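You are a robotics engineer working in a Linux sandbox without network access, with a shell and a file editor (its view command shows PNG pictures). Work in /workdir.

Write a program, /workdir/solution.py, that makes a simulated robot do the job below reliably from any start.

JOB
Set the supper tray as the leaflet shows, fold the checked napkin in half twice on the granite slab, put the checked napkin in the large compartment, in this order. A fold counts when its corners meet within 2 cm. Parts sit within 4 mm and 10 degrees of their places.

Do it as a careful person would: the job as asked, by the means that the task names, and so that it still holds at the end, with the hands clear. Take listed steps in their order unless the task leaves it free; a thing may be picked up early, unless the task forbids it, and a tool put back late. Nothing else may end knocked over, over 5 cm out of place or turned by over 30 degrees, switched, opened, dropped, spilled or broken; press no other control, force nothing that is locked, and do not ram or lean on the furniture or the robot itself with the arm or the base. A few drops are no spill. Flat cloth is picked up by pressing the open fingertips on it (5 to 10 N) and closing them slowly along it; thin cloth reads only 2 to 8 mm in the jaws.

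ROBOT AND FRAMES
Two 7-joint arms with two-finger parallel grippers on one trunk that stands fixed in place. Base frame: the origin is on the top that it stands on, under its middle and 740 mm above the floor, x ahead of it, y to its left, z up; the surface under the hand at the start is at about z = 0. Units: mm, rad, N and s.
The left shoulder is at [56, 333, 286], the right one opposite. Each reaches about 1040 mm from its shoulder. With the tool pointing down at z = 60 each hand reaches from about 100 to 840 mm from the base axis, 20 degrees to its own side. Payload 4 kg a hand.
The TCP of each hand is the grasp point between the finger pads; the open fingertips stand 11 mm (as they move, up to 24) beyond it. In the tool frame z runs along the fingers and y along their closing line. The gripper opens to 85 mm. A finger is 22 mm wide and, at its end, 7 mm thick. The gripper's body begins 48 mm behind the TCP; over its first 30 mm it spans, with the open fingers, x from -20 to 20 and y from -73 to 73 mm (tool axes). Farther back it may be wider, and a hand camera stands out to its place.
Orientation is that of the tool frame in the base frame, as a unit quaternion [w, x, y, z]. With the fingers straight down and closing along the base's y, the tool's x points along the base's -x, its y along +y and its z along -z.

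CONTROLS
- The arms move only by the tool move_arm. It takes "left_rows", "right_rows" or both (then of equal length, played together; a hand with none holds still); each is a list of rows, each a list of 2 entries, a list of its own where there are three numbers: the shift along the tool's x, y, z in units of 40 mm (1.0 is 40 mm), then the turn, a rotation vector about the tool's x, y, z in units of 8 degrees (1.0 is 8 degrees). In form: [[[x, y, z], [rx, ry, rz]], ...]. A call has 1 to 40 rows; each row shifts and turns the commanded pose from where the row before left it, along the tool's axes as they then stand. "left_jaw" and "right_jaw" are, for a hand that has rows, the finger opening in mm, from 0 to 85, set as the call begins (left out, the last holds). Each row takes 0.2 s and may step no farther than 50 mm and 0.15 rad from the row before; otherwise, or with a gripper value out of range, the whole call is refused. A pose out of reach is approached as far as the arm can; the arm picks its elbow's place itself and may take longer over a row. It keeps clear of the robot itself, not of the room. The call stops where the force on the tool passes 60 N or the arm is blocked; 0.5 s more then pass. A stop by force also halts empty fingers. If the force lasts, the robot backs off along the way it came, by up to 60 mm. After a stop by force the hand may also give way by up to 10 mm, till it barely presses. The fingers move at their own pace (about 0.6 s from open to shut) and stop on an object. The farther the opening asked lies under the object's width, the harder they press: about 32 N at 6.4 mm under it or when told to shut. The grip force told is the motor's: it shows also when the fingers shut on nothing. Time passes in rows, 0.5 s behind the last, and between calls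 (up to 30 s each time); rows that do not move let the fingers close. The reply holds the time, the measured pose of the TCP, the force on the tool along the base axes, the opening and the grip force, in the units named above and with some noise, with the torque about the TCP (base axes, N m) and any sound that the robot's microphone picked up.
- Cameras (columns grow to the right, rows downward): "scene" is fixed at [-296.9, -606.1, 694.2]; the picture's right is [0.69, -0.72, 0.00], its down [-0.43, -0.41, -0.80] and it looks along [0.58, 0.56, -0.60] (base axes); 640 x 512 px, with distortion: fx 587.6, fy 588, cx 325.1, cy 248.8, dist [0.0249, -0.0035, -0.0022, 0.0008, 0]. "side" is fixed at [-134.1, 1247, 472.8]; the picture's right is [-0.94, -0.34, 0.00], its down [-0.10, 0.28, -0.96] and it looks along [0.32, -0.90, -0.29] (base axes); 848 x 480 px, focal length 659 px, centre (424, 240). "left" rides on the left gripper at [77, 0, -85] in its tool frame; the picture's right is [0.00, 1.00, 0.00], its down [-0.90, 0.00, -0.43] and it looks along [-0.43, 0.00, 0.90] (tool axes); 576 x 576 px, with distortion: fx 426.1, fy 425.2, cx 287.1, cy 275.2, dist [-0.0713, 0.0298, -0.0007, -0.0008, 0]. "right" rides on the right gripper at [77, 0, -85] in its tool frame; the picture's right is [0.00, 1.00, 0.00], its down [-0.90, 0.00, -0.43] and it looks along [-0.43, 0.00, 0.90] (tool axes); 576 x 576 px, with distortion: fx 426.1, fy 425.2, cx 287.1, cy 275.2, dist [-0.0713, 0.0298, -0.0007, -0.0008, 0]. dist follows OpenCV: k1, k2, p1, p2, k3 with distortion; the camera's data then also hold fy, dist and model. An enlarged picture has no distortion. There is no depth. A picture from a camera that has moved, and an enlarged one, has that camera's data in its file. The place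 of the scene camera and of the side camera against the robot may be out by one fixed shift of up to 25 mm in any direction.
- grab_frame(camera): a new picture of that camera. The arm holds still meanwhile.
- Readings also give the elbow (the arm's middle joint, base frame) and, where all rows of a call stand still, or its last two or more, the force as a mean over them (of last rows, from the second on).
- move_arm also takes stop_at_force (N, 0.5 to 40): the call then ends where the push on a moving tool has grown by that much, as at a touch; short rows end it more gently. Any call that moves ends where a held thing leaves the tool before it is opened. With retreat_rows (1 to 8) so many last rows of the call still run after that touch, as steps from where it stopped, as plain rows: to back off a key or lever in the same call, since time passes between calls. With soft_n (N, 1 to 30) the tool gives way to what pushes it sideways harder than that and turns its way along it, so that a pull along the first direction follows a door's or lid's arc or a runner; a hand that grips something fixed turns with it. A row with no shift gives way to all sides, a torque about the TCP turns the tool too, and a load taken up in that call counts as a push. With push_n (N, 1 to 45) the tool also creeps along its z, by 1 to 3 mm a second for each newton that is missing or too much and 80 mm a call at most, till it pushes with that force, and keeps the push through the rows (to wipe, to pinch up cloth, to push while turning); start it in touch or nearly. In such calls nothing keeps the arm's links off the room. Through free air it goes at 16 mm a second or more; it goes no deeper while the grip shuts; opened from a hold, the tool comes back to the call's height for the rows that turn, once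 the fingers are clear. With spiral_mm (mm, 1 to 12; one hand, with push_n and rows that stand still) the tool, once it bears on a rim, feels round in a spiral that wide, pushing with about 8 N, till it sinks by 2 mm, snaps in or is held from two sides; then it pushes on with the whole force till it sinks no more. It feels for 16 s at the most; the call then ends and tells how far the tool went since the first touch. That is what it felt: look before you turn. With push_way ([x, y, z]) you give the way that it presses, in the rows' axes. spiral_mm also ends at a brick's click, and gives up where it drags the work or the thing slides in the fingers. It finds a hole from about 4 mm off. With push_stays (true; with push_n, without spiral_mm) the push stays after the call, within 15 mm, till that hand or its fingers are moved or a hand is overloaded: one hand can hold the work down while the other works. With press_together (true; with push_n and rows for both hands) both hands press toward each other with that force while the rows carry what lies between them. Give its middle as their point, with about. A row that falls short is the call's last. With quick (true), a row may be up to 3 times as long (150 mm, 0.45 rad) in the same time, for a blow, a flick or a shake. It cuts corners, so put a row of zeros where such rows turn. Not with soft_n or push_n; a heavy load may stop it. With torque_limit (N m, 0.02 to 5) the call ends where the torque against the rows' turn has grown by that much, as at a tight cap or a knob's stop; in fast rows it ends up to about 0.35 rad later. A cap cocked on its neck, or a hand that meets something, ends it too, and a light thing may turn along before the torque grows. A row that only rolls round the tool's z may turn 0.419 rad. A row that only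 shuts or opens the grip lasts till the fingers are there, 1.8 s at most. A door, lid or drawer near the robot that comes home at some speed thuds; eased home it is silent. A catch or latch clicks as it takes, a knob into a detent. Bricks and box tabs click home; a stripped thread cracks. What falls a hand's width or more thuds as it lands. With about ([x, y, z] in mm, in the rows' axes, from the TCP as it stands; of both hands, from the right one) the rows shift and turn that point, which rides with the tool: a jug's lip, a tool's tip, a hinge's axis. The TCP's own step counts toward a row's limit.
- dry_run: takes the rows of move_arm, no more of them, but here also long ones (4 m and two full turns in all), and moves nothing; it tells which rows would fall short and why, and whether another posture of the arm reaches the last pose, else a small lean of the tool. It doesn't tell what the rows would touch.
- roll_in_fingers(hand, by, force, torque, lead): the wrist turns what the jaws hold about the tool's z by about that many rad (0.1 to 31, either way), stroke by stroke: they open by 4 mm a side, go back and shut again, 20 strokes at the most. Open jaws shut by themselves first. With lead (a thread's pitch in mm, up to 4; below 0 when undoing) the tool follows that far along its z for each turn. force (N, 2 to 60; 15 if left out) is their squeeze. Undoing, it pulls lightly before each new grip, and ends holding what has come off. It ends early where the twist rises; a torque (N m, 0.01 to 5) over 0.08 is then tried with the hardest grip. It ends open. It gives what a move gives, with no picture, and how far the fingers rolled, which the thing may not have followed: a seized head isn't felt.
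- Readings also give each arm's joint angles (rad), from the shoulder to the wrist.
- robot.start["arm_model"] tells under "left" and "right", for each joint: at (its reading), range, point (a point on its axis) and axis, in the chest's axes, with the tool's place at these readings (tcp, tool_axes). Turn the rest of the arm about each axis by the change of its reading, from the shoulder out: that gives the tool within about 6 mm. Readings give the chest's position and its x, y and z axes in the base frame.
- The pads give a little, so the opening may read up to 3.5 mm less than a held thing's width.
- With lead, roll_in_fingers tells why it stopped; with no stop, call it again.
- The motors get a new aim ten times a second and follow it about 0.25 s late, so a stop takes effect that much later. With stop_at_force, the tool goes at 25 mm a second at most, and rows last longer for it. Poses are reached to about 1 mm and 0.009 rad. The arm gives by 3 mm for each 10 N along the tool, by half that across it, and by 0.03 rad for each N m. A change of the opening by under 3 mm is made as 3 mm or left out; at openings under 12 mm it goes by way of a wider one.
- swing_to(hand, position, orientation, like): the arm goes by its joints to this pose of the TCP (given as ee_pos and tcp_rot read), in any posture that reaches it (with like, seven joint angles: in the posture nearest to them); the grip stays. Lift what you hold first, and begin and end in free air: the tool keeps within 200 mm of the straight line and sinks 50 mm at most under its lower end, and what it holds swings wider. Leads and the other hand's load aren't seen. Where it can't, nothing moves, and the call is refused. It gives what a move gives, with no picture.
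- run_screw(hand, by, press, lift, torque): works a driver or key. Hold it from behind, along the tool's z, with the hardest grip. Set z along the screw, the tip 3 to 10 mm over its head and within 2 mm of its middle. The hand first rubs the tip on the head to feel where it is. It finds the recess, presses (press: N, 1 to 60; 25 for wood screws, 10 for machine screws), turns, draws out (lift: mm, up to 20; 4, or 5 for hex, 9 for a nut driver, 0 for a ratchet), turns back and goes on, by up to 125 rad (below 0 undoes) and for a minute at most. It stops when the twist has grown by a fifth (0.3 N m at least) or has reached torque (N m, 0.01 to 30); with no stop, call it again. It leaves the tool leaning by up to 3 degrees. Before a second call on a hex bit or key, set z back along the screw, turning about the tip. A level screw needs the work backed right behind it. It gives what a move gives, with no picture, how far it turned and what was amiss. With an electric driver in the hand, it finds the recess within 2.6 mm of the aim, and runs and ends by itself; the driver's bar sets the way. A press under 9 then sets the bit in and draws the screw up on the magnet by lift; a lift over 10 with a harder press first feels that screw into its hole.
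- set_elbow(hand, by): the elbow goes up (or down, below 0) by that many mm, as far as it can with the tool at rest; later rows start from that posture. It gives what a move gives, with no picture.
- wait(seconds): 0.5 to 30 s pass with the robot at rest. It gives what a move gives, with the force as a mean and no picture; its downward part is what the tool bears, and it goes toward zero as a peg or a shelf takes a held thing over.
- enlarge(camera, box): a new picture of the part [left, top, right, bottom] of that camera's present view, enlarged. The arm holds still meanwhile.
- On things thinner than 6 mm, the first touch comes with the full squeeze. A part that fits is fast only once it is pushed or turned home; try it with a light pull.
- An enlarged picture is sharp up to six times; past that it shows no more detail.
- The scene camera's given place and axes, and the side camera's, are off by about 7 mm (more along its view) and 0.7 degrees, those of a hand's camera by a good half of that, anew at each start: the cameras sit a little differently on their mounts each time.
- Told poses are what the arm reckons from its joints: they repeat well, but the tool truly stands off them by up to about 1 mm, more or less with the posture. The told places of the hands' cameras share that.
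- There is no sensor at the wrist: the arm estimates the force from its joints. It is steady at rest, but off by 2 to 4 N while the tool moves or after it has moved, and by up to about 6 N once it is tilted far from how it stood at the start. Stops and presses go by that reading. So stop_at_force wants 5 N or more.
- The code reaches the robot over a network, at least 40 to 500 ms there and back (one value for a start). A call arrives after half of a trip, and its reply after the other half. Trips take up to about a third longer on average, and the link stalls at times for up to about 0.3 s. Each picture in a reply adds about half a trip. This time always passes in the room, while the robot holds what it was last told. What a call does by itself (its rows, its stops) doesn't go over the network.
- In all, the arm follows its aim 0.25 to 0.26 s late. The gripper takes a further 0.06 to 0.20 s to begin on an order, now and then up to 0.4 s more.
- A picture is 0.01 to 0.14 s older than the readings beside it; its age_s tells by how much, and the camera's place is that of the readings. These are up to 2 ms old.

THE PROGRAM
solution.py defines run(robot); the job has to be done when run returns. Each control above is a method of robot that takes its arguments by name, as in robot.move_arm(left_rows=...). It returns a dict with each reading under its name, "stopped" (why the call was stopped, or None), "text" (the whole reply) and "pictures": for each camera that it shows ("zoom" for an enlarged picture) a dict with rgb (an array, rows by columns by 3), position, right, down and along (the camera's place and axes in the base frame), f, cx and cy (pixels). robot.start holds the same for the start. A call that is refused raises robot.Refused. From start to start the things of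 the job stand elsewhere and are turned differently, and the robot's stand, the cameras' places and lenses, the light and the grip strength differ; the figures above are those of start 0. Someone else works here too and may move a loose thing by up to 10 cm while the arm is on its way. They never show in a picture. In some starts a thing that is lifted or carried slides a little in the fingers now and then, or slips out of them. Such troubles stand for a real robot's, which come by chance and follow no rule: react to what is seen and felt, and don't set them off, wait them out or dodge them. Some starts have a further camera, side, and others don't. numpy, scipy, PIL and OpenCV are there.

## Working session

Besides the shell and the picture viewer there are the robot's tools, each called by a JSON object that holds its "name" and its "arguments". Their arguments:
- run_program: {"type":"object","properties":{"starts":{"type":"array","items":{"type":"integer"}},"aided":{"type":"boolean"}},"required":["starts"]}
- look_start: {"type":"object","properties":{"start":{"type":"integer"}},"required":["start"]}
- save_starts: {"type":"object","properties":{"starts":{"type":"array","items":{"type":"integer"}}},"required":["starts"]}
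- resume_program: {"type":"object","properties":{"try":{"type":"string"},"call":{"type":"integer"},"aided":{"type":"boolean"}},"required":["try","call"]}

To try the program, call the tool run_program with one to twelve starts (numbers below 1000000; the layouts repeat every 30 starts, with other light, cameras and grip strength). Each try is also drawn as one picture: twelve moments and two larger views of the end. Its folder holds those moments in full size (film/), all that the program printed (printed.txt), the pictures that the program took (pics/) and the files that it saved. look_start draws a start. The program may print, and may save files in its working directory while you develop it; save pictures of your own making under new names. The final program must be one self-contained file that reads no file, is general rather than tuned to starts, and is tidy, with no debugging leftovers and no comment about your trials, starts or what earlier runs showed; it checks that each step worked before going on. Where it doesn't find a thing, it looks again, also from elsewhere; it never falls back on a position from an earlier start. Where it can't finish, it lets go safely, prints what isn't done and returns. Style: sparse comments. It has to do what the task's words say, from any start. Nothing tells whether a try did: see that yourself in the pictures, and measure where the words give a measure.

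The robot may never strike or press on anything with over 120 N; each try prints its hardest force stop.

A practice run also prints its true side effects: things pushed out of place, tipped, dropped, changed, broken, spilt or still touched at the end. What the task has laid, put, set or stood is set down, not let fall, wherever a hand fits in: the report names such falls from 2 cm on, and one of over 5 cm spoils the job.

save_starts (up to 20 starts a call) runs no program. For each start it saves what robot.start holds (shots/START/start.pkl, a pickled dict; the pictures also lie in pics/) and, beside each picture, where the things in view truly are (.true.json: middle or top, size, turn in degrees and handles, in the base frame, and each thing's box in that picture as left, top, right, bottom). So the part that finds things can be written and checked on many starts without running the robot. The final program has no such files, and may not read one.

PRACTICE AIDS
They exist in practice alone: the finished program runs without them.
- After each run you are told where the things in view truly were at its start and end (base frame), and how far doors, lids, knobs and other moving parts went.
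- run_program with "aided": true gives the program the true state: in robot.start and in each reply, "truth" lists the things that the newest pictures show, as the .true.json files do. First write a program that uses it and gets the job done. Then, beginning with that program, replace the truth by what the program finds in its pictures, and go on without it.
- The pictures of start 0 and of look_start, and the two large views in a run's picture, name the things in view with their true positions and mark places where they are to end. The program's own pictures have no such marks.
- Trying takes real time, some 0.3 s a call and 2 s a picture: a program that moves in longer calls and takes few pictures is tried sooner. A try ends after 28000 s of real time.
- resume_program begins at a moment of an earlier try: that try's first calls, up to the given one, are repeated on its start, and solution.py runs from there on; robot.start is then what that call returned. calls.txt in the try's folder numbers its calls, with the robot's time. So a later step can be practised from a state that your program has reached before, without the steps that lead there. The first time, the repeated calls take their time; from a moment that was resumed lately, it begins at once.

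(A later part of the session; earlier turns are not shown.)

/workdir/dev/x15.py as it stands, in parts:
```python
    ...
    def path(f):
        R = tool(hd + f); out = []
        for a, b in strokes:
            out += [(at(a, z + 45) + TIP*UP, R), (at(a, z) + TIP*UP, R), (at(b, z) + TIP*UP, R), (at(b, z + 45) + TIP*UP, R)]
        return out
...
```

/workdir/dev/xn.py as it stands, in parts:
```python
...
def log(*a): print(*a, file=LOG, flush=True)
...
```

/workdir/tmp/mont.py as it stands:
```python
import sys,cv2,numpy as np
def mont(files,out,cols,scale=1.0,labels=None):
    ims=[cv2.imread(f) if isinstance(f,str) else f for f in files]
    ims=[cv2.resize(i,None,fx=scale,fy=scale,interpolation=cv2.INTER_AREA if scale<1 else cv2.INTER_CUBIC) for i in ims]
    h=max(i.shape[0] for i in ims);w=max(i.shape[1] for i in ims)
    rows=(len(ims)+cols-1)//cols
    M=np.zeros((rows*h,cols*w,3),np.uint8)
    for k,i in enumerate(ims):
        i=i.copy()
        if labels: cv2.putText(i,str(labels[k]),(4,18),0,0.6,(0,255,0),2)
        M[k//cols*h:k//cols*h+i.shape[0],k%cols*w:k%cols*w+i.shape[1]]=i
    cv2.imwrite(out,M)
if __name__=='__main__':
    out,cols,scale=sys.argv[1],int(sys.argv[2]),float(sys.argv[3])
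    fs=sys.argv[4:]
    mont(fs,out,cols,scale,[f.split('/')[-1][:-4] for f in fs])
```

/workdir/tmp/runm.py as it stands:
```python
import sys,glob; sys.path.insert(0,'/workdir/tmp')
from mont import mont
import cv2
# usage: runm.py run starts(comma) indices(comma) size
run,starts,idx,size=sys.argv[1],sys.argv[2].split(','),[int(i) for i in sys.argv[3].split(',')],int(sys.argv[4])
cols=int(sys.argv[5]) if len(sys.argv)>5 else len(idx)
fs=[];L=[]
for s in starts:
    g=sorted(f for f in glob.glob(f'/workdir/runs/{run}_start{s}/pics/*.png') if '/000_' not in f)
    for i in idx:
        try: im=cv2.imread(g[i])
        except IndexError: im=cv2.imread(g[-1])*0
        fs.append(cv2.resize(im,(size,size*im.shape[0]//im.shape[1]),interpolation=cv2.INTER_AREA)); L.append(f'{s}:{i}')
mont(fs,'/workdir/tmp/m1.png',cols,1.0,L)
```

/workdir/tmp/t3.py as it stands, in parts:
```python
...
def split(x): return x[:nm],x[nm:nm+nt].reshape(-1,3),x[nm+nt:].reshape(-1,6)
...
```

```bash
cd /workdir; cat > tmp/s3.sh <<'E'
#!/bin/bash
# s3.sh RUN "tags"  full local corners
for d in $(ls -d /workdir/runs/$1_start* | sort -t t -k3 -V); do echo -n "== ${d##*start} "; grep -E "^variant|^pinched|^LOC ($2|miss|slip|unre)|stopped" $d/log.txt | sed -E 's/^[0-9.]+ (move_arm|swing).*\[.(stopped|right hand|left hand)/\2/; s/^LOC //; s/^variant //; s/^pinched /g/; s/\]\] top ([0-9]+) ([0-9.]+).* sp/ t\1 sp/; s/, /,/g; s/\],\[/ /g; s/\[\[//; s/ +/ /g' | cut -c1-90 | tr '\n' ';' ; echo; done
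E
bash tmp/s3.sh 018 "pinch|one|final|two"; python tmp/runm.py 018 3601,3631,3661,3691,3721,3751,3781,3811,3841,3871,3901,3931 5,6 330 8
```

```text
== 3601 (36,0,0,-15,0.96,8) (38,1,0,45,12,45);off -0.2;tilt 45;g2.1;pinch 17,-17,9 319,-9,9 -18,302,9 305,314,9 t23 sp 458;one -12,302,10 302,320,9 -19,303,9 304,313,9 t25 sp 323;final1 -12,302,10 302,320,9 -19,303,9 304,313,9 t25 sp 323;off 6.7;tilt 30;g2.1;pinch 11,8,10 -11,309,9 1,2,9 -2,313,9 t26 sp 311;two 2,302,26 -11,311,9 -23,56,9 -2,314,9 t49 sp 259;final2 0,310,15 -12,311,9 -23,56,9 -2,314,9 t47 sp 259;
== 3631 (44,-6,-1.5,-15,0.96,8) (46,-6,-3,45,12,45);off 0.1;tilt 45;g2.4;pinch 21,-21,9 318,-11,9 -21,296,9 302,312,9 t24 sp 457;one -11,295,15 295,225,10 -22,297,9 302,312,9 t31 sp 324;final1 -10,291,10 295,296,10 -21,277,9 288,373,7 t29 sp 323;off 7.4;tilt 30;g1.6;pinch 27,8,40 70,301,9 6,27,9 -3,317,7 t40 sp 311;two -2,344,6 60,348,10 -5,107,9 -12,360,1 t50 sp 253;unreachable sweep;final2 -2,344,6 60,348,10 -5,107,9 -12,360,1 t50 sp 253;
== 3661 (38,6,0,-8,0.96,5) (38,1,0,45,12,0);off -1.2;tilt 45;g2.1;pinch 21,-4,9 313,-11,9 -16,306,9 307,312,9 t28 sp 456;one 29,239,17 298,232,10 -22,321,9 301,313,9 t32 sp 332;final1 -14,352,14 295,311,10 -32,327,9 281,385,1 t29 sp 327;
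== 3691 (38,6,0,-8,0.96,9) (46,-6,-3,45,12,0);off -0.3;tilt 45;g2.9;pinch 9,17,9 311,-14,9 -15,305,9 308,310,9 t38 sp 455;one 29,226,11 288,198,9 -17,315,9 307,310,9 t30 sp 326;final1 -16,385,2 285,323,9 -27,354,9 292,393,1 t33 sp 322;
== 3721 (38,6,0,-8,0.96,13) (40,1,-1.5,30,18,45);off -0.7;tilt 45;g2.1;pinch 13,31,9 311,-12,9 -14,309,9 309,312,9 t26 sp 456;one 59,230,10 283,206,9 -15,314,9 309,312,9 t32 sp 323;final1 55,305,10 263,216,9 -3,369,8 312,297,9 t31 sp 323;
== 3751 (44,-3,-1.5,-20,0.96,5) (44,4,0,45,12,45);off 1.1;tilt 22;g2.0;pinch 23,-18,9 319,-9,9 -21,297,9 302,314,9 t24 sp 457;one -16,298,11 296,325,9 -22,300,9 302,314,9 t25 sp 324;final1 -17,311,10 295,340,9 -22,300,9 302,314,9 t25 sp 324;off 6.3;tilt 30;g2.0;pinch -2,11,10 -37,300,9 3,0,9 -1,312,9 t31 sp 312;two -22,251,25 -40,306,9 -9,68,10 -2,314,9 t50 sp 246;final2 1,347,17 -29,333,9 -25,98,10 9,336,9 t46 sp 250;
== 3781 (40,0,0,-20,0.96,8) (46,-6,-3,30,18,0);off -0.3;tilt 22;g1.9;pinch 21,-16,9 318,-9,9 -19,300,9 305,313,9 t23 sp 457;one -10,302,14 299,242,10 -19,302,9 304,313,9 t33 sp 323;final1 -18,303,11 277,327,9 -18,280,9 284,390,1 t37 sp 321;off 3.6;tilt 22;g1.9;pinch -6,1,11 55,286,9 8,14,14 -2,313,1 t41 sp 312;two -7,255,41 32,315,9 10,101,12 -5,316,1 t51 sp 215;final2 -2,354,50 32,350,10 8,150,15 6,345,1 t50 sp 206;
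== 3811 (40,-2,0,-15,0.96,8) (40,1,-1.5,62,5,45);off -0.6;tilt 45;g2.0;pinch 21,-18,9 318,-10,9 -19,298,9 304,312,9 t23 sp 456;one -13,297,12 301,318,9 -20,299,9 303,312,9 t25 sp 323;final1 -13,297,12 301,318,9 -20,299,9 303,312,9 t25 sp 323;off 9.9;tilt 30;g2.0;pinch 19,0,9 -7,311,9 10,4,9 1,316,9 t26 sp 316;two 13,248,17 -8,311,9 -45,89,9 1,316,9 t38 sp 231;final2 17,291,39 -7,319,9 -50,95,9 1,324,9 t39 sp 234;
== 3841 (38,0,0,-20,0.93,8) (52,-10,-3,62,5,0);off -1.3;tilt 22;g2.1;pinch 19,-18,9 318,-10,9 -20,297,9 303,312,9 t23 sp 456;one -14,299,14 288,222,9 -20,299,9 304,312,9 t35 sp 324;final1 -18,334,9 282,301,9 -17,291,9 294,374,6 t30 sp 321;
== 3871 (50,-10,-1.5,-15,0.96,8) (40,-1,-2,45,20,0);off 1.2;tilt 45;g2.1;pinch 22,-20,9 320,-10,9 -21,295,9 302,312,9 t24 sp 457;one -12,295,18 283,203,9 -21,297,9 302,312,9 t32 sp 323;final1 -18,296,10 290,296,9 -21,271,9 274,392,1 t30 sp 318;off 7.1;tilt 30;g5.7;pinch -8,1,21 97,286,9 4,18,11 -2,310,1 t30 sp 309;two -14,293,27 96,287,9 -7,291,21 -4,308,1 t48 sp 111;final2 -9,293,22 96,287,9 -3,304,9 -3,308,1 t45 sp 106;
== 3901 (36,0,0,-20,0.96,5) (60,2,0,45,12,55);off -0.6;tilt 22;g2.0;pinch 16,-17,9 319,-9,9 -18,302,9 305,313,9 t23 sp 458;one -13,302,11 300,325,9 -19,303,9 305,313,9 t25 sp 324;final1 -13,302,11 300,325,9 -19,303,9 305,313,9 t25 sp 324;off 7.4;tilt 30;g5.2;pinch 8,20,9 -17,295,9 2,25,9 -4,299,9 t38 sp 279;two -7,233,19 -17,293,9 -14,233,18 -3,298,9 t43 sp 66;final2 -11,255,26 -17,293,9 -14,233,19 -3,298,9 t44 sp 66;
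== 3931 (38,0,-1,-15,0.93,11) (42,2,-1,45,12,0);off 0.2;tilt 45;g1.9;pinch 21,-16,9 319,-9,9 -19,299,9 305,313,9 t23 sp 457;one -8,301,12 303,247,10 -19,302,9 304,313,9 t31 sp 326;final1 -12,297,10 299,272,10 -22,297,9 294,337,9 t28 sp 322;off 5.5;tilt 30;g2.3;pinch 9,17,21 56,308,10 8,18,9 0,317,9 t29 sp 300;two 13,303,25 59,314,10 -23,72,9 -1,319,9 t52 sp 255;unreachable sweep;final2 13,303,25 59,314,10 -23,72,9 -1,319,9 t52 sp 255;
```

View /workdir/tmp/m1.png

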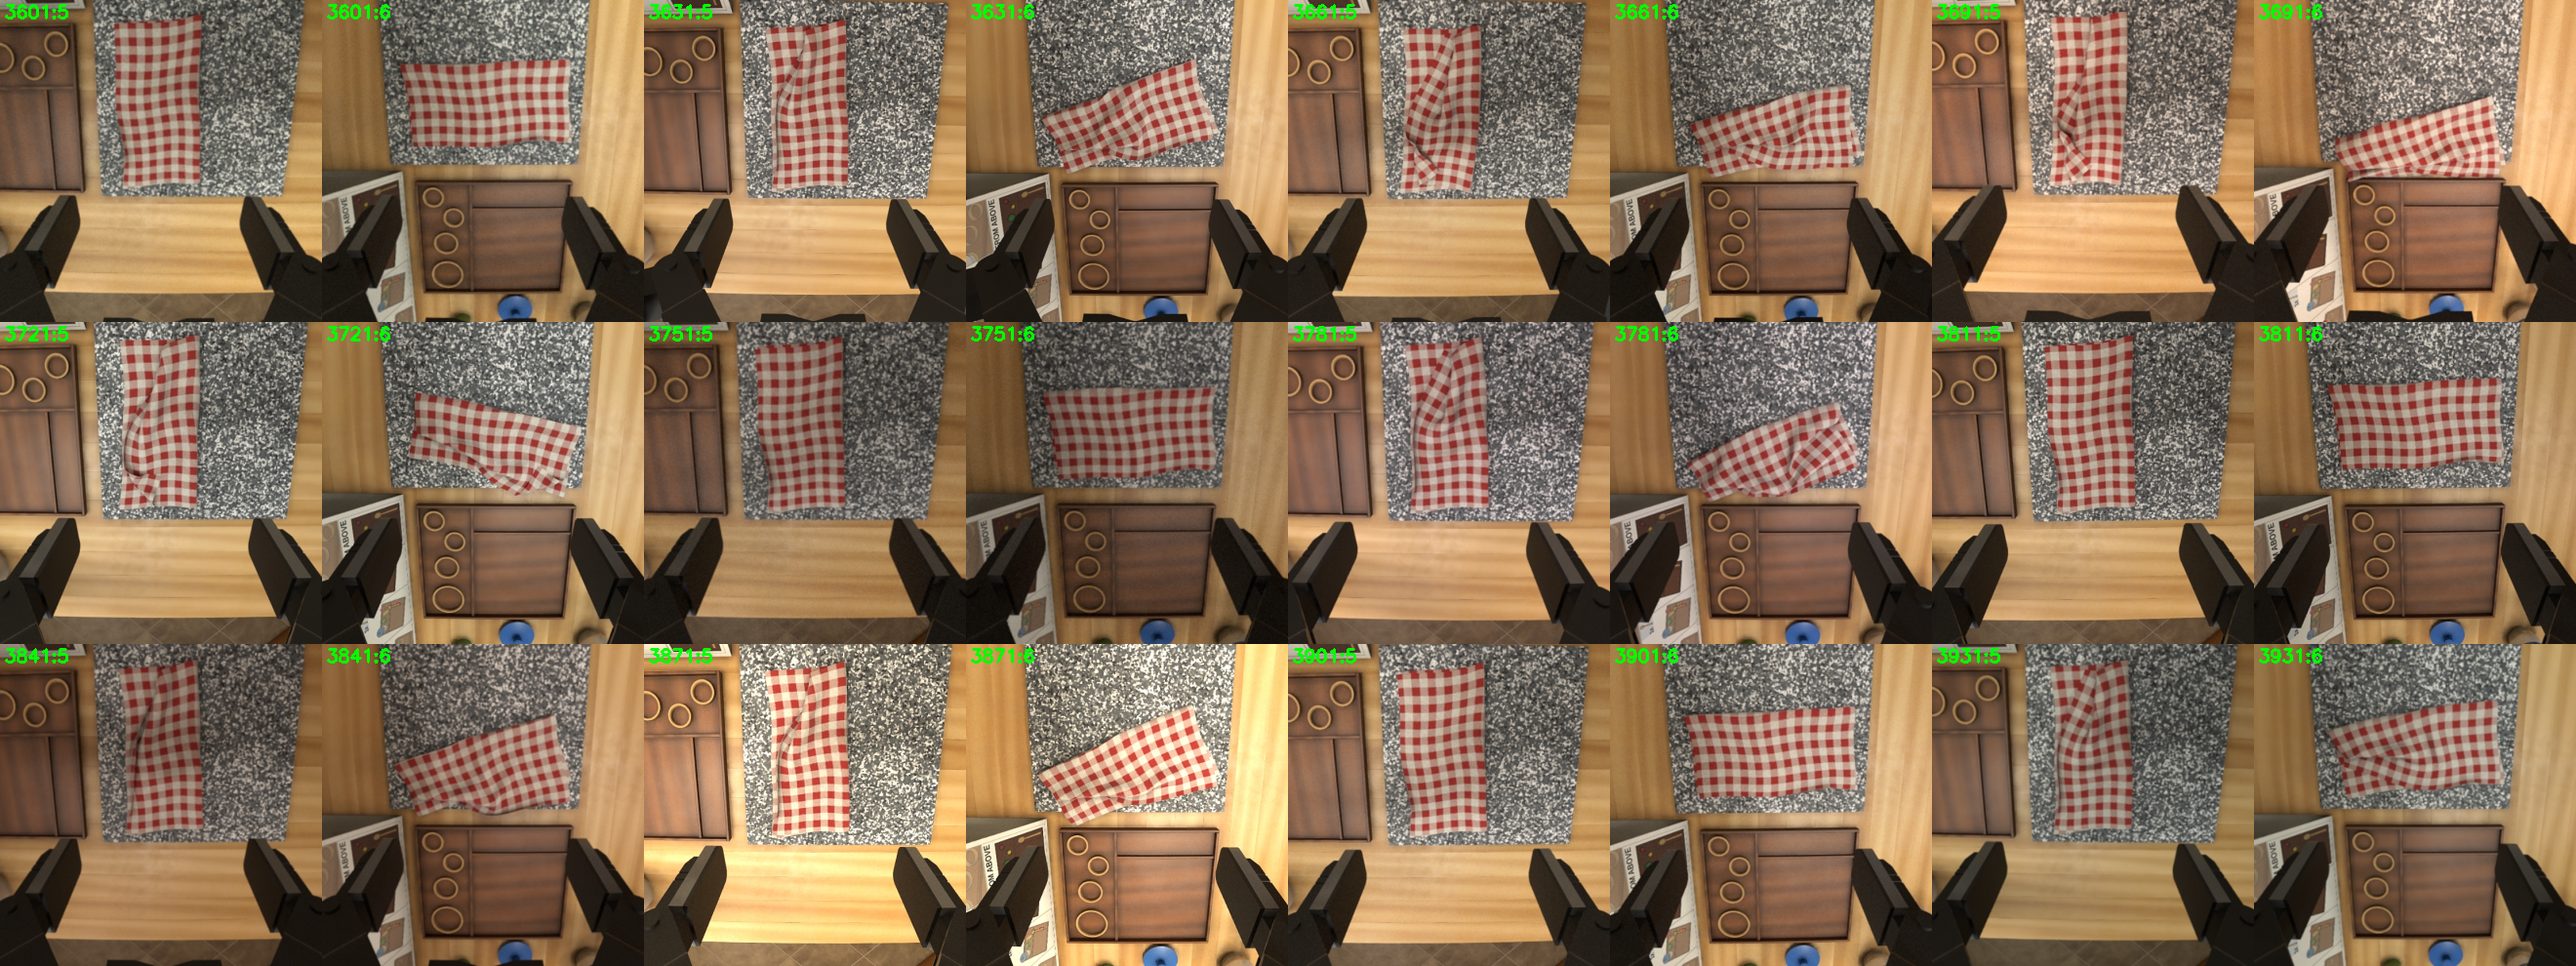

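```bash
cd /workdir; head -2 dev/x8.py | cut -c1-300; head -2 dev/x9.py | cut -c1-400;  for r in 010 011 012; do for d in $(ls -d runs/${r}_start* | sort -t t -k3 -V); do echo -n "${d##*/} "; grep -hE "^variant|^LOC (one|end|rel)" $d/log.txt | head -2 | sed -E 's/, /,/g; s/\],\[/ /g; s/\[\[//; s/\]\].*//; s/variant //; s/LOC //' | cut -c1-80 | tr '\n' ';'; echo; done; done; bash tmp/s3.sh 018 "mid|held" | sed -E 's/;off [0-9.]+;tilt 30.*//' | cut -c1-250
```

```text
VAR = [(35, 28, 14, 45, 45), (45, 28, 14, 45, 45), (55, 28, 14, 45, 45), (65, 28, 14, 45, 45), (45, 28, 22, 45, 45), (45, 28, 14, 45, 28),
       (55, 34, 14, 45, 28), (45, 28, 14, 25, 28), (55, 24, 14, 45, 28), (45, 34, 14, 45, 45)]
VAR = [('roll', 75, 24, 20, 2, 0), ('roll', 90, 22, 20, 2, 0), ('roll', 105, 20, 20, 2, 0), ('roll', 60, 26, 20, 2, -25), ('roll', 75, 24, 20, 2, -25), ('roll', 90, 22, 20, 2.5, 0),
       ('two', 35, 0, 30, 50), ('two', 35, 0, 55, 50), ('two', 35, -10, 45, 90), ('two', 50, 0, 45, 30), ('two', 35, 0, 80, 90), ('two', 50, 0, 60, 60)]
010_start366 (75,25,20,45,1,1);end -4,280,21 312,297,9 -20,301,9 304,305,9;
010_start396 (75,25,40,45,1,1);end 17,243,52 259,179,31 -17,310,9 306,300,9;
010_start426 (100,20,20,45,1,1);end 90,177,10 301,291,10 -16,303,9 308,299,9;
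010_start456 (100,20,40,45,1,1);end 89,192,31 291,261,10 -16,298,9 307,295,9;
010_start486 (100,30,30,45,1,1);end 105,208,10 302,289,10 -14,313,9 310,299,9;
010_start516 (100,10,30,45,1,0.6);end 98,215,25 290,230,20 -17,301,9 307,295,9;
010_start546 (125,10,30,45,1,0.6);end 91,205,10 283,174,13 -18,299,9 306,298,9;
010_start576 (125,20,30,45,1,0.8);end 76,198,10 313,296,10 -15,299,9 308,303,9;
010_start606 (125,20,45,45,1,0.8);end 79,196,10 311,298,9 -14,301,9 310,303,9;
010_start636 (140,10,40,45,1,0.5);end 92,196,10 312,289,10 -11,303,9 312,299,9;
010_start666 (100,20,30,20,1,1);end 101,210,28 276,188,11 -16,298,9 307,298,9;
010_start696 (100,20,30,0,1,1);end 109,230,10 304,270,11 -17,297,9 307,298,9;
011_start901 (35,28,14,45,45) (45,20,20,45,40);end 11,299,26 323,263,9 -18,318,9 300,314,9;
011_start931 (45,28,14,45,45) (60,15,20,45,40);end 10,305,24 294,181,10 -26,308,9 296,308,9;
011_start961 (55,28,14,45,45) (75,0,25,45,45);end 16,307,23 301,181,10 -24,305,9 299,304,9;
011_start991 (65,28,14,45,45) (45,25,30,45,45);end 0,294,10 309,278,10 -17,321,9 307,309,9;
011_start1021 (45,28,22,45,45) (30,20,20,45,40);end 13,301,23 302,189,10 -23,314,9 301,312,9;
011_start1051 (45,28,14,45,28) (45,20,20,45,40);end 11,305,22 303,190,10 -25,310,9 298,307,9;
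011_start1081 (55,34,14,45,28) (60,15,20,45,40);end 17,312,13 295,188,10 -24,319,9 300,308,9;
011_start1111 (45,28,14,25,28) (75,0,25,45,45);end 8,293,24 307,229,9 -30,323,9 293,308,9;
011_start1141 (55,24,14,45,28) (45,25,30,45,45);end -8,-11,9 302,-17,9 -20,306,9 303,306,9;
011_start1171 (45,34,14,45,45) (30,20,20,45,40);end 7,298,25 300,190,10 -26,306,9 298,307,9;
012_start1441 ('roll',75,24,20,2,0);one 23,-20,9 311,-17,9 -23,294,9 301,306,9;
012_start1471 ('roll',90,22,20,2,0);one -8,306,10 306,282,9 -28,307,9 295,316,9;
012_start1501 ('roll',105,20,20,2,0);one 68,219,10 303,285,10 -17,301,9 306,310,9;
012_start1531 ('roll',60,26,20,2,-25);one -15,278,42 258,173,26 -30,294,9 294,309,9;
012_start1561 ('roll',75,24,20,2,-25);one -19,300,11 295,332,9 -23,298,9 301,312,9;
012_start1591 ('roll',90,22,20,2.5,0);one 1,-8,9 322,-4,9 -12,313,9 311,320,9;
012_start1621 ('two',35,0,30,50);one -23,287,31 247,136,18 -17,364,9 299,297,9;
012_start1651 ('two',35,0,55,50);one -27,295,22 208,102,9 -27,324,9 296,301,9;
012_start1681 ('two',35,-10,45,90);one -23,296,25 205,96,9 -17,355,9 300,298,9;
012_start1711 ('two',50,0,45,30);one -16,295,26 227,134,15 -4,379,7 304,287,9;
012_start1741 ('two',35,0,80,90);one -21,279,37 179,74,9 -26,325,9 296,300,9;
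012_start1771 ('two',50,0,60,60);one -5,316,18 144,58,9 -16,379,7 294,288,9;
== 3601 (36,0,0,-15,0.96,8) (38,1,0,45,12,45);off -0.2;tilt 45;g2.1;mid 79,203,45 323,14,28 -18,302,9 305,312,9 t47 sp 446;held -1,241,23 301,320,9 -19,303,9 304,313,9 t34 sp 323
== 3631 (44,-6,-1.5,-15,0.96,8) (46,-6,-3,45,12,45);off 0.1;tilt 45;g2.4;mid 85,198,48 321,6,29 -21,296,9 302,311,9 t48 sp 449;held 0,233,19 295,225,10 -22,297,9 302,312,9 t36 sp 324
== 3661 (38,6,0,-8,0.96,5) (38,1,0,45,12,0);off -1.2;tilt 45;g2.1;mid 76,182,22 319,19,22 -15,311,9 308,310,9 t44 sp 444;held 8,248,11 298,232,10 -22,321,9 301,313,9 t41 sp 332;
== 3691 (38,6,0,-8,0.96,9) (46,-6,-3,45,12,0);off -0.3;tilt 45;g2.9;mid 70,175,24 320,23,23 -14,310,9 309,309,9 t47 sp 441;held 21,230,18 288,199,9 -17,315,9 307,310,9 t40 sp 325;
== 3721 (38,6,0,-8,0.96,13) (40,1,-1.5,30,18,45);off -0.7;tilt 45;g2.1;mid 98,156,11 320,14,26 -14,311,9 309,312,9 t45 sp 447;held 54,227,22 283,206,9 -15,314,9 309,312,9 t44 sp 323;
== 3751 (44,-3,-1.5,-20,0.96,5) (44,4,0,45,12,45);off 1.1;tilt 22;g2.0;mid 75,184,40 325,19,23 -21,299,9 303,313,9 t47 sp 445;held 8,226,18 296,325,9 -22,300,9 302,314,9 t35 sp 324
== 3781 (40,0,0,-20,0.96,8) (46,-6,-3,30,18,0);off -0.3;tilt 22;g1.9;mid 77,196,48 299,-7,14 -19,301,9 305,313,9 t57 sp 442;held -4,242,23 299,241,13 -19,302,9 304,313,9 t36 sp 323;off 3.6;tilt 22;g1.9;mid 47,188,51 55,286,9 -7,21,17 -2,313,1 t58 sp 
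== 3811 (40,-2,0,-15,0.96,8) (40,1,-1.5,62,5,45);off -0.6;tilt 45;g2.0;mid 82,197,44 322,10,29 -19,298,9 304,312,9 t46 sp 446;held -1,239,18 300,318,9 -20,299,9 303,312,9 t35 sp 323
== 3841 (38,0,0,-20,0.93,8) (52,-10,-3,62,5,0);off -1.3;tilt 22;g2.1;mid 72,186,47 313,-3,24 -20,298,9 304,312,9 t48 sp 449;held -2,230,22 288,222,9 -20,299,9 304,312,9 t36 sp 324;
== 3871 (50,-10,-1.5,-15,0.96,8) (40,-1,-2,45,20,0);off 1.2;tilt 45;g2.1;mid 84,203,47 322,12,28 -21,297,9 302,312,9 t47 sp 446;held -3,236,21 283,203,9 -21,297,9 302,312,9 t35 sp 323
== 3901 (36,0,0,-20,0.96,5) (60,2,0,45,12,55);off -0.6;tilt 22;g2.0;mid 73,189,43 326,18,24 -18,302,9 306,313,9 t46 sp 446;held 0,241,11 299,325,9 -19,303,9 305,313,9 t34 sp 324
== 3931 (38,0,-1,-15,0.93,11) (42,2,-1,45,12,0);off 0.2;tilt 45;g1.9;mid 78,198,44 311,-7,23 -18,302,9 305,313,9 t46 sp 450;held 0,240,20 303,248,10 -19,302,9 304,313,9 t34 sp 326
```

```bash
cd /workdir; cat dev/x12.py | cut -c1-260; bash tmp/s3.sh 014 "two|hang|end" | cut -c1-260; ls runs/014_start*/pics | head -20
```

```text
V = [('edge', 0, 0, 58, 10), ('edge', 0, -4, 58, 10), ('edge', 0, -8, 45, 15), ('edge', 1, -4, 58, 10), ('edge', 0, -5, 75, 0),
     ('loop', 0, 0, 18, 20), ('loop', 0, 25, 18, 20), ('loop', 0, 25, 12, 5), ('loop', 0, 12, 30, 12), ('lift', 14, 44, 0, 0), ('lift', 14, 60, 25, 0), ('lift', 35, 60, 15, 0)]
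def lay(e, d, ell, tilt, drag=30, h_end=10, roll=0):
    hd = heading(d); s = e - (ell + drag)*d
    return [(s, ell + 25, hd, 0, roll), (s + 15*d, ell + 3, hd, tilt*0.3, roll), (s + (25 + ell*0.35)*d, ell*0.68, hd, tilt*0.7, roll), (e - ell*0.3*d, ell*0.33, hd, tilt, roll*0.6), (e, h_end, hd, tilt, 0)]
def lift(H, F, K, b, jaw, roll):
    K1, K2, K3, K4 = K; d = -unit(at(K4-K3, 0)); w = F.v; hd = heading(d); sg = np.sign(np.cross(d, UP) @ w)
    M = at((K3 + K4)/2, 0) - (152 - b)*w; ell = np.hypot(161 - jaw/2, 155 - b); e = at((K3 + K4)/2, 0) - 130*w + 110*d
    pts = [(M, 0, hd, 0, 0), (M + 5*w, 60, hd, 0, sg*roll*0.3), (M + 30*w, 140, hd, 0, sg*roll*0.7), (M + 70*w, ell + 30, hd, 0, sg*roll)] + lay(e, d, ell, 35, 40, 10, sg*roll)
    fl = (90, -90)[best(H, [(0, track5(pts, f, 10.5)) for f in (90, -90)])]
    W = track5(pts, fl, 10.5)
    goto(H, W, jaw=jaw, safe=130)
    pinch(H, M, W[0][1], jaw, 8, 10.5); pic(H); F.note('grip')
    H.move(W[1:4], step=25); spread(H, 'hang'); zoom_at(H, 'scene', H.pose[0] - 100*UP, 400)
    H.move(W[4:5], step=25); H.stay(2)
    H.move(W[5:], step=25); spread(H, 'held'); zoom_at(H, 'scene', H.pose[0] - 30*UP, 400)
    release(H, 30)
    overview(H, e - 100*d, 'two'); F.note('two'); spread(H, 'two')
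def run(robot):
    H = Hand(robot, dict(robot.start), 'right'); s = start_no(); i = (s//30) % 12
    kind, far, t0, a, phi = V[i]; log('variant', V[i])
    F, (K1, K2, K3, K4), ok = fold1(H, [1, 0, 2, 3])
    if not ok: return
    if kind == 'lift': return lift(H, F, (K1, K2, K3, K4), far, t0, a)
    if far: K1, K2, K3, K4 = K2, K1, K4, K3
    idx = ([1, 2, 0, 3], [0, 3, 1, 2])[far]
    v = unit(at(K4-K3, 0)); u = -F.v; u = unit(u - (u @ v)*v)
    target = lambda: at(own(H)[idx[2:]].mean(0), 0)
    if kind == 'edge':
        base = at(K3, 0) + min(0, (K1-K3) @ v)*v; G = Frame(H, base, base + u, v, idx); jaw = 38; inset = 15; m = inset + jaw/2
        g = G.P(a, inset); D = 2*((161 - m - 2)*np.cos(np.radians(phi)) - a*np.sin(np.radians(phi)))*0.85
        ends = lambda T: T + a*u - (m - 4)*v
        path = lambda T, tilt: rollpath(G, g, ends(T), D, phi, 25, 2, -8, tilt, t0, min(30, tilt))
        opts = [(t, f) for t in (45, 38, 30) for f in (90, -90)]
    else:
        base = at((K1 + K3)/2, 0) + (150 if far else 156)*u; G = Frame(H, base, base - u, v, idx); jaw = 44
        sg = np.sign(np.cross(v, UP) @ u)
        g = G.P(15, a); D = 2*((161 - a)*np.cos(np.radians(phi)) - 15*np.sin(np.radians(phi)))*0.85
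        ends = lambda T: T + 140*u - (a + 2)*v
        path = lambda T, tilt: rollpath(G, g, ends(T), D, phi, 30, 2, 0, tilt, -10, tilt, roll=sg*t0)
        opts = [(t, 0) for t in (55, 45, 38, 30)]
    T0 = target() - 18*v
    tilt, fl = opts[best(H, [(0.02*(60 - t) + 5*(H.chain.plan(track5(path(T0, t), f, 10.5), H.joints)[1] > 0.9), track5(path(T0, t), f, 10.5)) for t, f in opts])]
    log('variant tilt', tilt)
    W = track5(path(T0, tilt), fl, 10.5)
    goto(H, W, jaw=jaw, safe=130)
    if kind == 'edge':
        pinch(H, g, W[0][1], jaw, 8, 10.5)
    else:
        p, R = W[0]; p = p + (3 + (jaw/2 + 7)*np.sin(np.radians(t0)) - 2)*UP
        H.move([(p + 40*UP, R)], jaw=jaw); H.move([(p, R)], step=15); H.stay(2, jaw=0); log('pinched', H.gap)
    pic(H); G.note('grip')
    H.move(W[1:4], step=25); zoom_at(H, 'scene', H.pose[0] - 30*UP, 380); G.note('mid')
    W = track5(path(target(), tilt), fl, 10.5)
    H.move(W[4:], step=25); zoom_at(H, 'scene', H.pose[0] - 30*UP, 380); G.note('held')
    release(H, 28)
    overview(H, target() - 40*v + 60*u, 'two'); G.note('two'); spread(H, 'two')
== 2161 -15 75 18 | 44 7 | 40 8 42;g2.0;g2.0;g2.4;g2.4;
== 2191 -25 75 18 | 60 7 | 40 8 42;g1.9;g10.3;hang spread 264 -111,-14,-11 -13,15,14 -29,11,8 153,-11,-11]] top 189.0 open 0.24 centre [;two 7,296,15 21,335,9 -26,302,9 156,172,9]] 47.0 0.32 K1-K3 [33 -6] K2-K4 [-135 163];two spread 224 -64,29,-2 -31,21,4 -16,
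== 2221 -33 75 18 | 44 10 | 50 14 42;g2.0;g2.0;g7.9;hang spread 55 3,9,4 -18,6,9 24,6,10 -10,-22,-23]] top 197.0 open 0.09 centre [354.0,-727.;two 8,305,27 54,276,9 7,309,20 -21,266,10]] 41.0 0.28 K1-K3 [ 1 -4] K2-K4 [75 10];two spread 75 -4,20,4 -4,16,10 42,-
== 2251 -15 85 18 | 76 8 | 50 14 42;g1.9;g2.4;g2.4;g4.1;hang spread 66 -1,19,-15 -34,-24,2 26,0,16 9,6,-4]] top 214.0 open 0.09 centre [359.0,-740;two 62,268,10 98,266,9 62,312,9 75,292,9]] 56.0 0.21 K1-K3 [ 0 -44] K2-K4 [ 23 -26];two spread 58 -12,28,0 -12,-1
== 2281 -25 85 18 | 44 7 | 40 14 30;g2.0;
== 2311 -33 85 18 | 60 7 | 40 14 30;g2.0;g2.8;hang spread 55 -6,11,5 -24,-1,6 32,5,10 -2,-14,-22]] top 192.0 open 0.09 centre [354.0,-72;two 14,295,10 53,310,9 9,298,9 -13,268,9]] 38.0 0.26 K1-K3 [ 5 -3] K2-K4 [66 42];two spread 78 -6,6,0 -2,2,1 38,16,0 -30,-2
== 2341 -15 75 16 | 44 10 | 40 8 42;g2.0;g2.0;g2.4;g6.0;hang spread 79 -31,14,11 -18,6,11 24,7,4 26,-26,-27]] top 207.0 open 0.08 centre [354.0,-7;two 40,320,10 53,305,9 44,334,9 7,264,9]] 41.0 0.29 K1-K3 [ -4 -14] K2-K4 [46 41];two spread 80 9,28,0 5,14,1 17,
== 2371 -25 75 16 | 76 8 | 40 8 42;g2.2;g4.7;hang spread 65 -26,8,4 -21,-14,4 38,12,6 8,-6,-14]] top 187.0 open 0.11 centre [355.0,-731;two 7,285,17 20,295,9 8,305,9 44,281,9]] 60.0 0.24 K1-K3 [ -1 -20] K2-K4 [-24 14];two spread 43 -11,14,-2 -13,-6,6 1,4,-2 24
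== 2401 -33 75 16 | 44 7 | 50 14 42;g2.0;g2.0;g3.6;hang spread 55 -13,0,-16 -24,-6,0 9,22,26 27,-16,-10]] top 201.0 open 0.11 centre [356.0,-;two 12,312,9 96,306,9 10,295,9 12,251,9]] 42.0 0.26 K1-K3 [ 2 17] K2-K4 [84 55];two spread 100 -22,5,0 -20,22,0 64,13,
== 2431 -15 85 16 | 60 7 | 50 14 42;g1.9;g8.4;hang spread 56 -10,2,1 -20,-13,8 24,22,10 4,-10,-19]] top 193.0 open 0.09 centre [360.0,-7;two 17,298,11 24,322,9 9,305,9 -11,286,9]] 37.0 0.29 K1-K3 [ 8 -7] K2-K4 [35 36];two spread 51 -1,2,0 7,-5,2 15,19,0 -22,-1
== 2461 -25 85 16 | 44 10 | 40 14 30;g2.0;
== 2491 -33 85 16 | 76 8 | 40 14 30;g2.1;
runs/014_start2161/pics:
000_left.json
000_left.png
000_right.json
000_right.png
000_scene.json
000_scene.png
000_side.json
000_side.png
010_right.json
010_right.png
013_right.json
013_right.png
019_right.json
019_right.png
029_right.json
029_right.png
038_right.json
038_right.png
046_right.json
```

```bash
cd /workdir; python tmp/runm.py 018 3601,3811,3871,3901 7,8 480 4
```

```text
(no output)
```

View /workdir/tmp/m1.png

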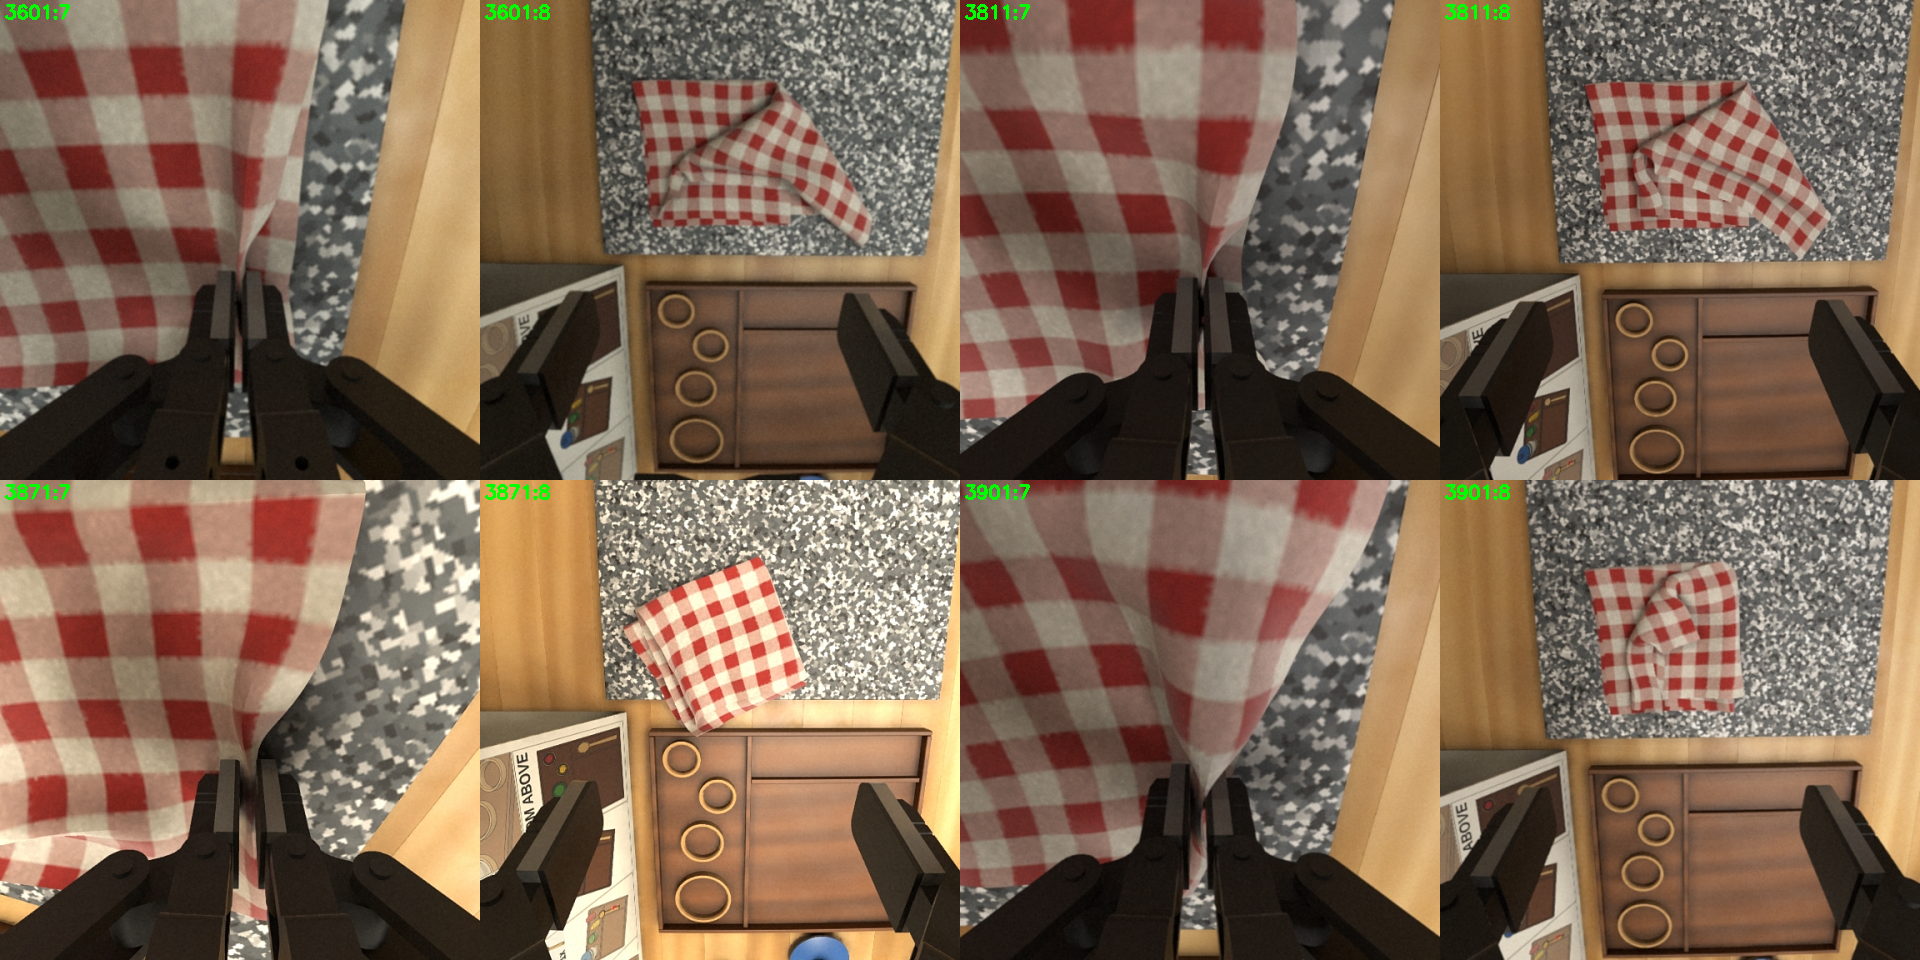

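```bash
cd /workdir; sed -n 1,60p dev/x11.py | cut -c1-220 | tail -32; python - <<'E'
import sys,glob,cv2; sys.path.insert(0,'/workdir/tmp')
from mont import mont
fs=[];L=[]
for s in (2311,2371,2431):
    g=sorted(f for f in glob.glob(f'/workdir/runs/014_start{s}/pics/*.png') if '/000_' not in f)
    print([x.split('/')[-1] for x in g])
    for f in g[-6:]:
        im=cv2.imread(f); fs.append(cv2.resize(im,(320,320),interpolation=cv2.INTER_AREA)); L.append(str(s)+f[-13:-4])
mont(fs,'/workdir/tmp/m1.png',6,1.0,L)
E
```

```text
    tip = c - deep*d                       # lower finger's inner edge
    g = tip - jaw/2*np.cos(t)*d; hg = low + jaw/2*np.sin(t)
    ext = TIP - reach_of_tips(jaw); g = g - ext*np.sin(t)*d; hg -= ext*np.cos(t)
    ell = 150; e = at(goal, 0) + 62*d2
    pts = [(g + 35*d, hg + 40, hd, tilt), (g + 35*d, hg, hd, tilt), (g, hg, hd, tilt), (g - 10*d, hg + 35, hd, tilt*0.7), (g - 50*d, 110, hd, tilt*0.3), (g - 90*d, ell + 35, hd, 0)] + lay(e, d2, ell, 25, 0, 12)
    fl = (90, -90)[best(H, [(0, track(pts, f, 8)) for f in (90, -90)])]
    W = track(pts, fl, 8)
    goto(H, W, jaw=jaw, safe=130)
    H.move(W[:2], step=20); H.move(W[2:3], step=8); pic(H)
    H.stay(2, jaw=0); log('pinched', H.gap); spread(H, 'gripped')
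    H.move(W[3:6], step=25); spread(H, 'hang'); zoom_at(H, 'scene', H.pose[0] - 80*UP, 380)
    H.move(W[6:7], step=25); H.stay(3)
    H.move(W[7:], step=20)
    release(H, 30)
def run(robot):
    H = Hand(robot, dict(robot.start), 'right'); s = start_no(); i = (s//30) % 12
    NL, NR, FR, FL = C = np.array([[209, -634, 9], [202, -958, 9], [525, -972, 9], [532, -648, 9.]]); mid = C.mean(0)
    last = (-15, -25, -33)[i % 3]; a = (75, 85)[(i // 3) % 2]; inset = (18, 16)[i // 6]
    jaw2, force = [(44, 7), (60, 7), (44, 10), (76, 8)][i % 4]
    jaw3, deep, tilt3 = [(40, 8, 42), (50, 14, 42), (40, 14, 30)][(i // 2) % 3]
    log('variant', last, a, inset, '|', jaw2, force, '|', jaw3, deep, tilt3)
    F = Frame(H, NR, FR, np.cross(UP, unit(FR-NR)), [1, 2, 0, 3])
    if not fold(H, F, 323, a, 36, inset, 24, 20, 2, last, 2, 4, target=lambda: own(H)[0]): return
    overview(H, mid, 'one'); K1, K2, K3, K4 = F.note('one')
    if max(norm(K1-K3), norm(K2-K4)) > 45: return
    d = -unit(at(K3 + K1 - K4 - K2, 0)); v = np.cross(UP, d)
    M = at((K1 + K2 + K3 + K4)/4, 0) - 78*v
    if crease_lift(H, M, d, jaw2, force) is None: return
    overview(H, mid + [0, 80, 0], 'two'); F.note('two'); spread(H, 'two')
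    c = at(own(H).mean(0), 0) - 78*v + 158*d; comp = np.array([311, -404, 6.])
    scoop(H, c, d, comp, way(-1), jaw3, deep, tilt3)
    overview(H, comp + [60, 0, 0], 'end'); spread(H, 'end')
['011_right.png', '013_right.png', '020_right.png', '029_zoom.png', '040_right.png', '045_right.png', '049_zoom.png', '059_right.png']
['011_right.png', '013_right.png', '021_right.png', '030_zoom.png', '040_right.png', '045_right.png', '049_zoom.png', '060_right.png']
['009_right.png', '012_right.png', '018_right.png', '026_zoom.png', '037_right.png', '042_right.png', '045_zoom.png', '056_right.png']
```

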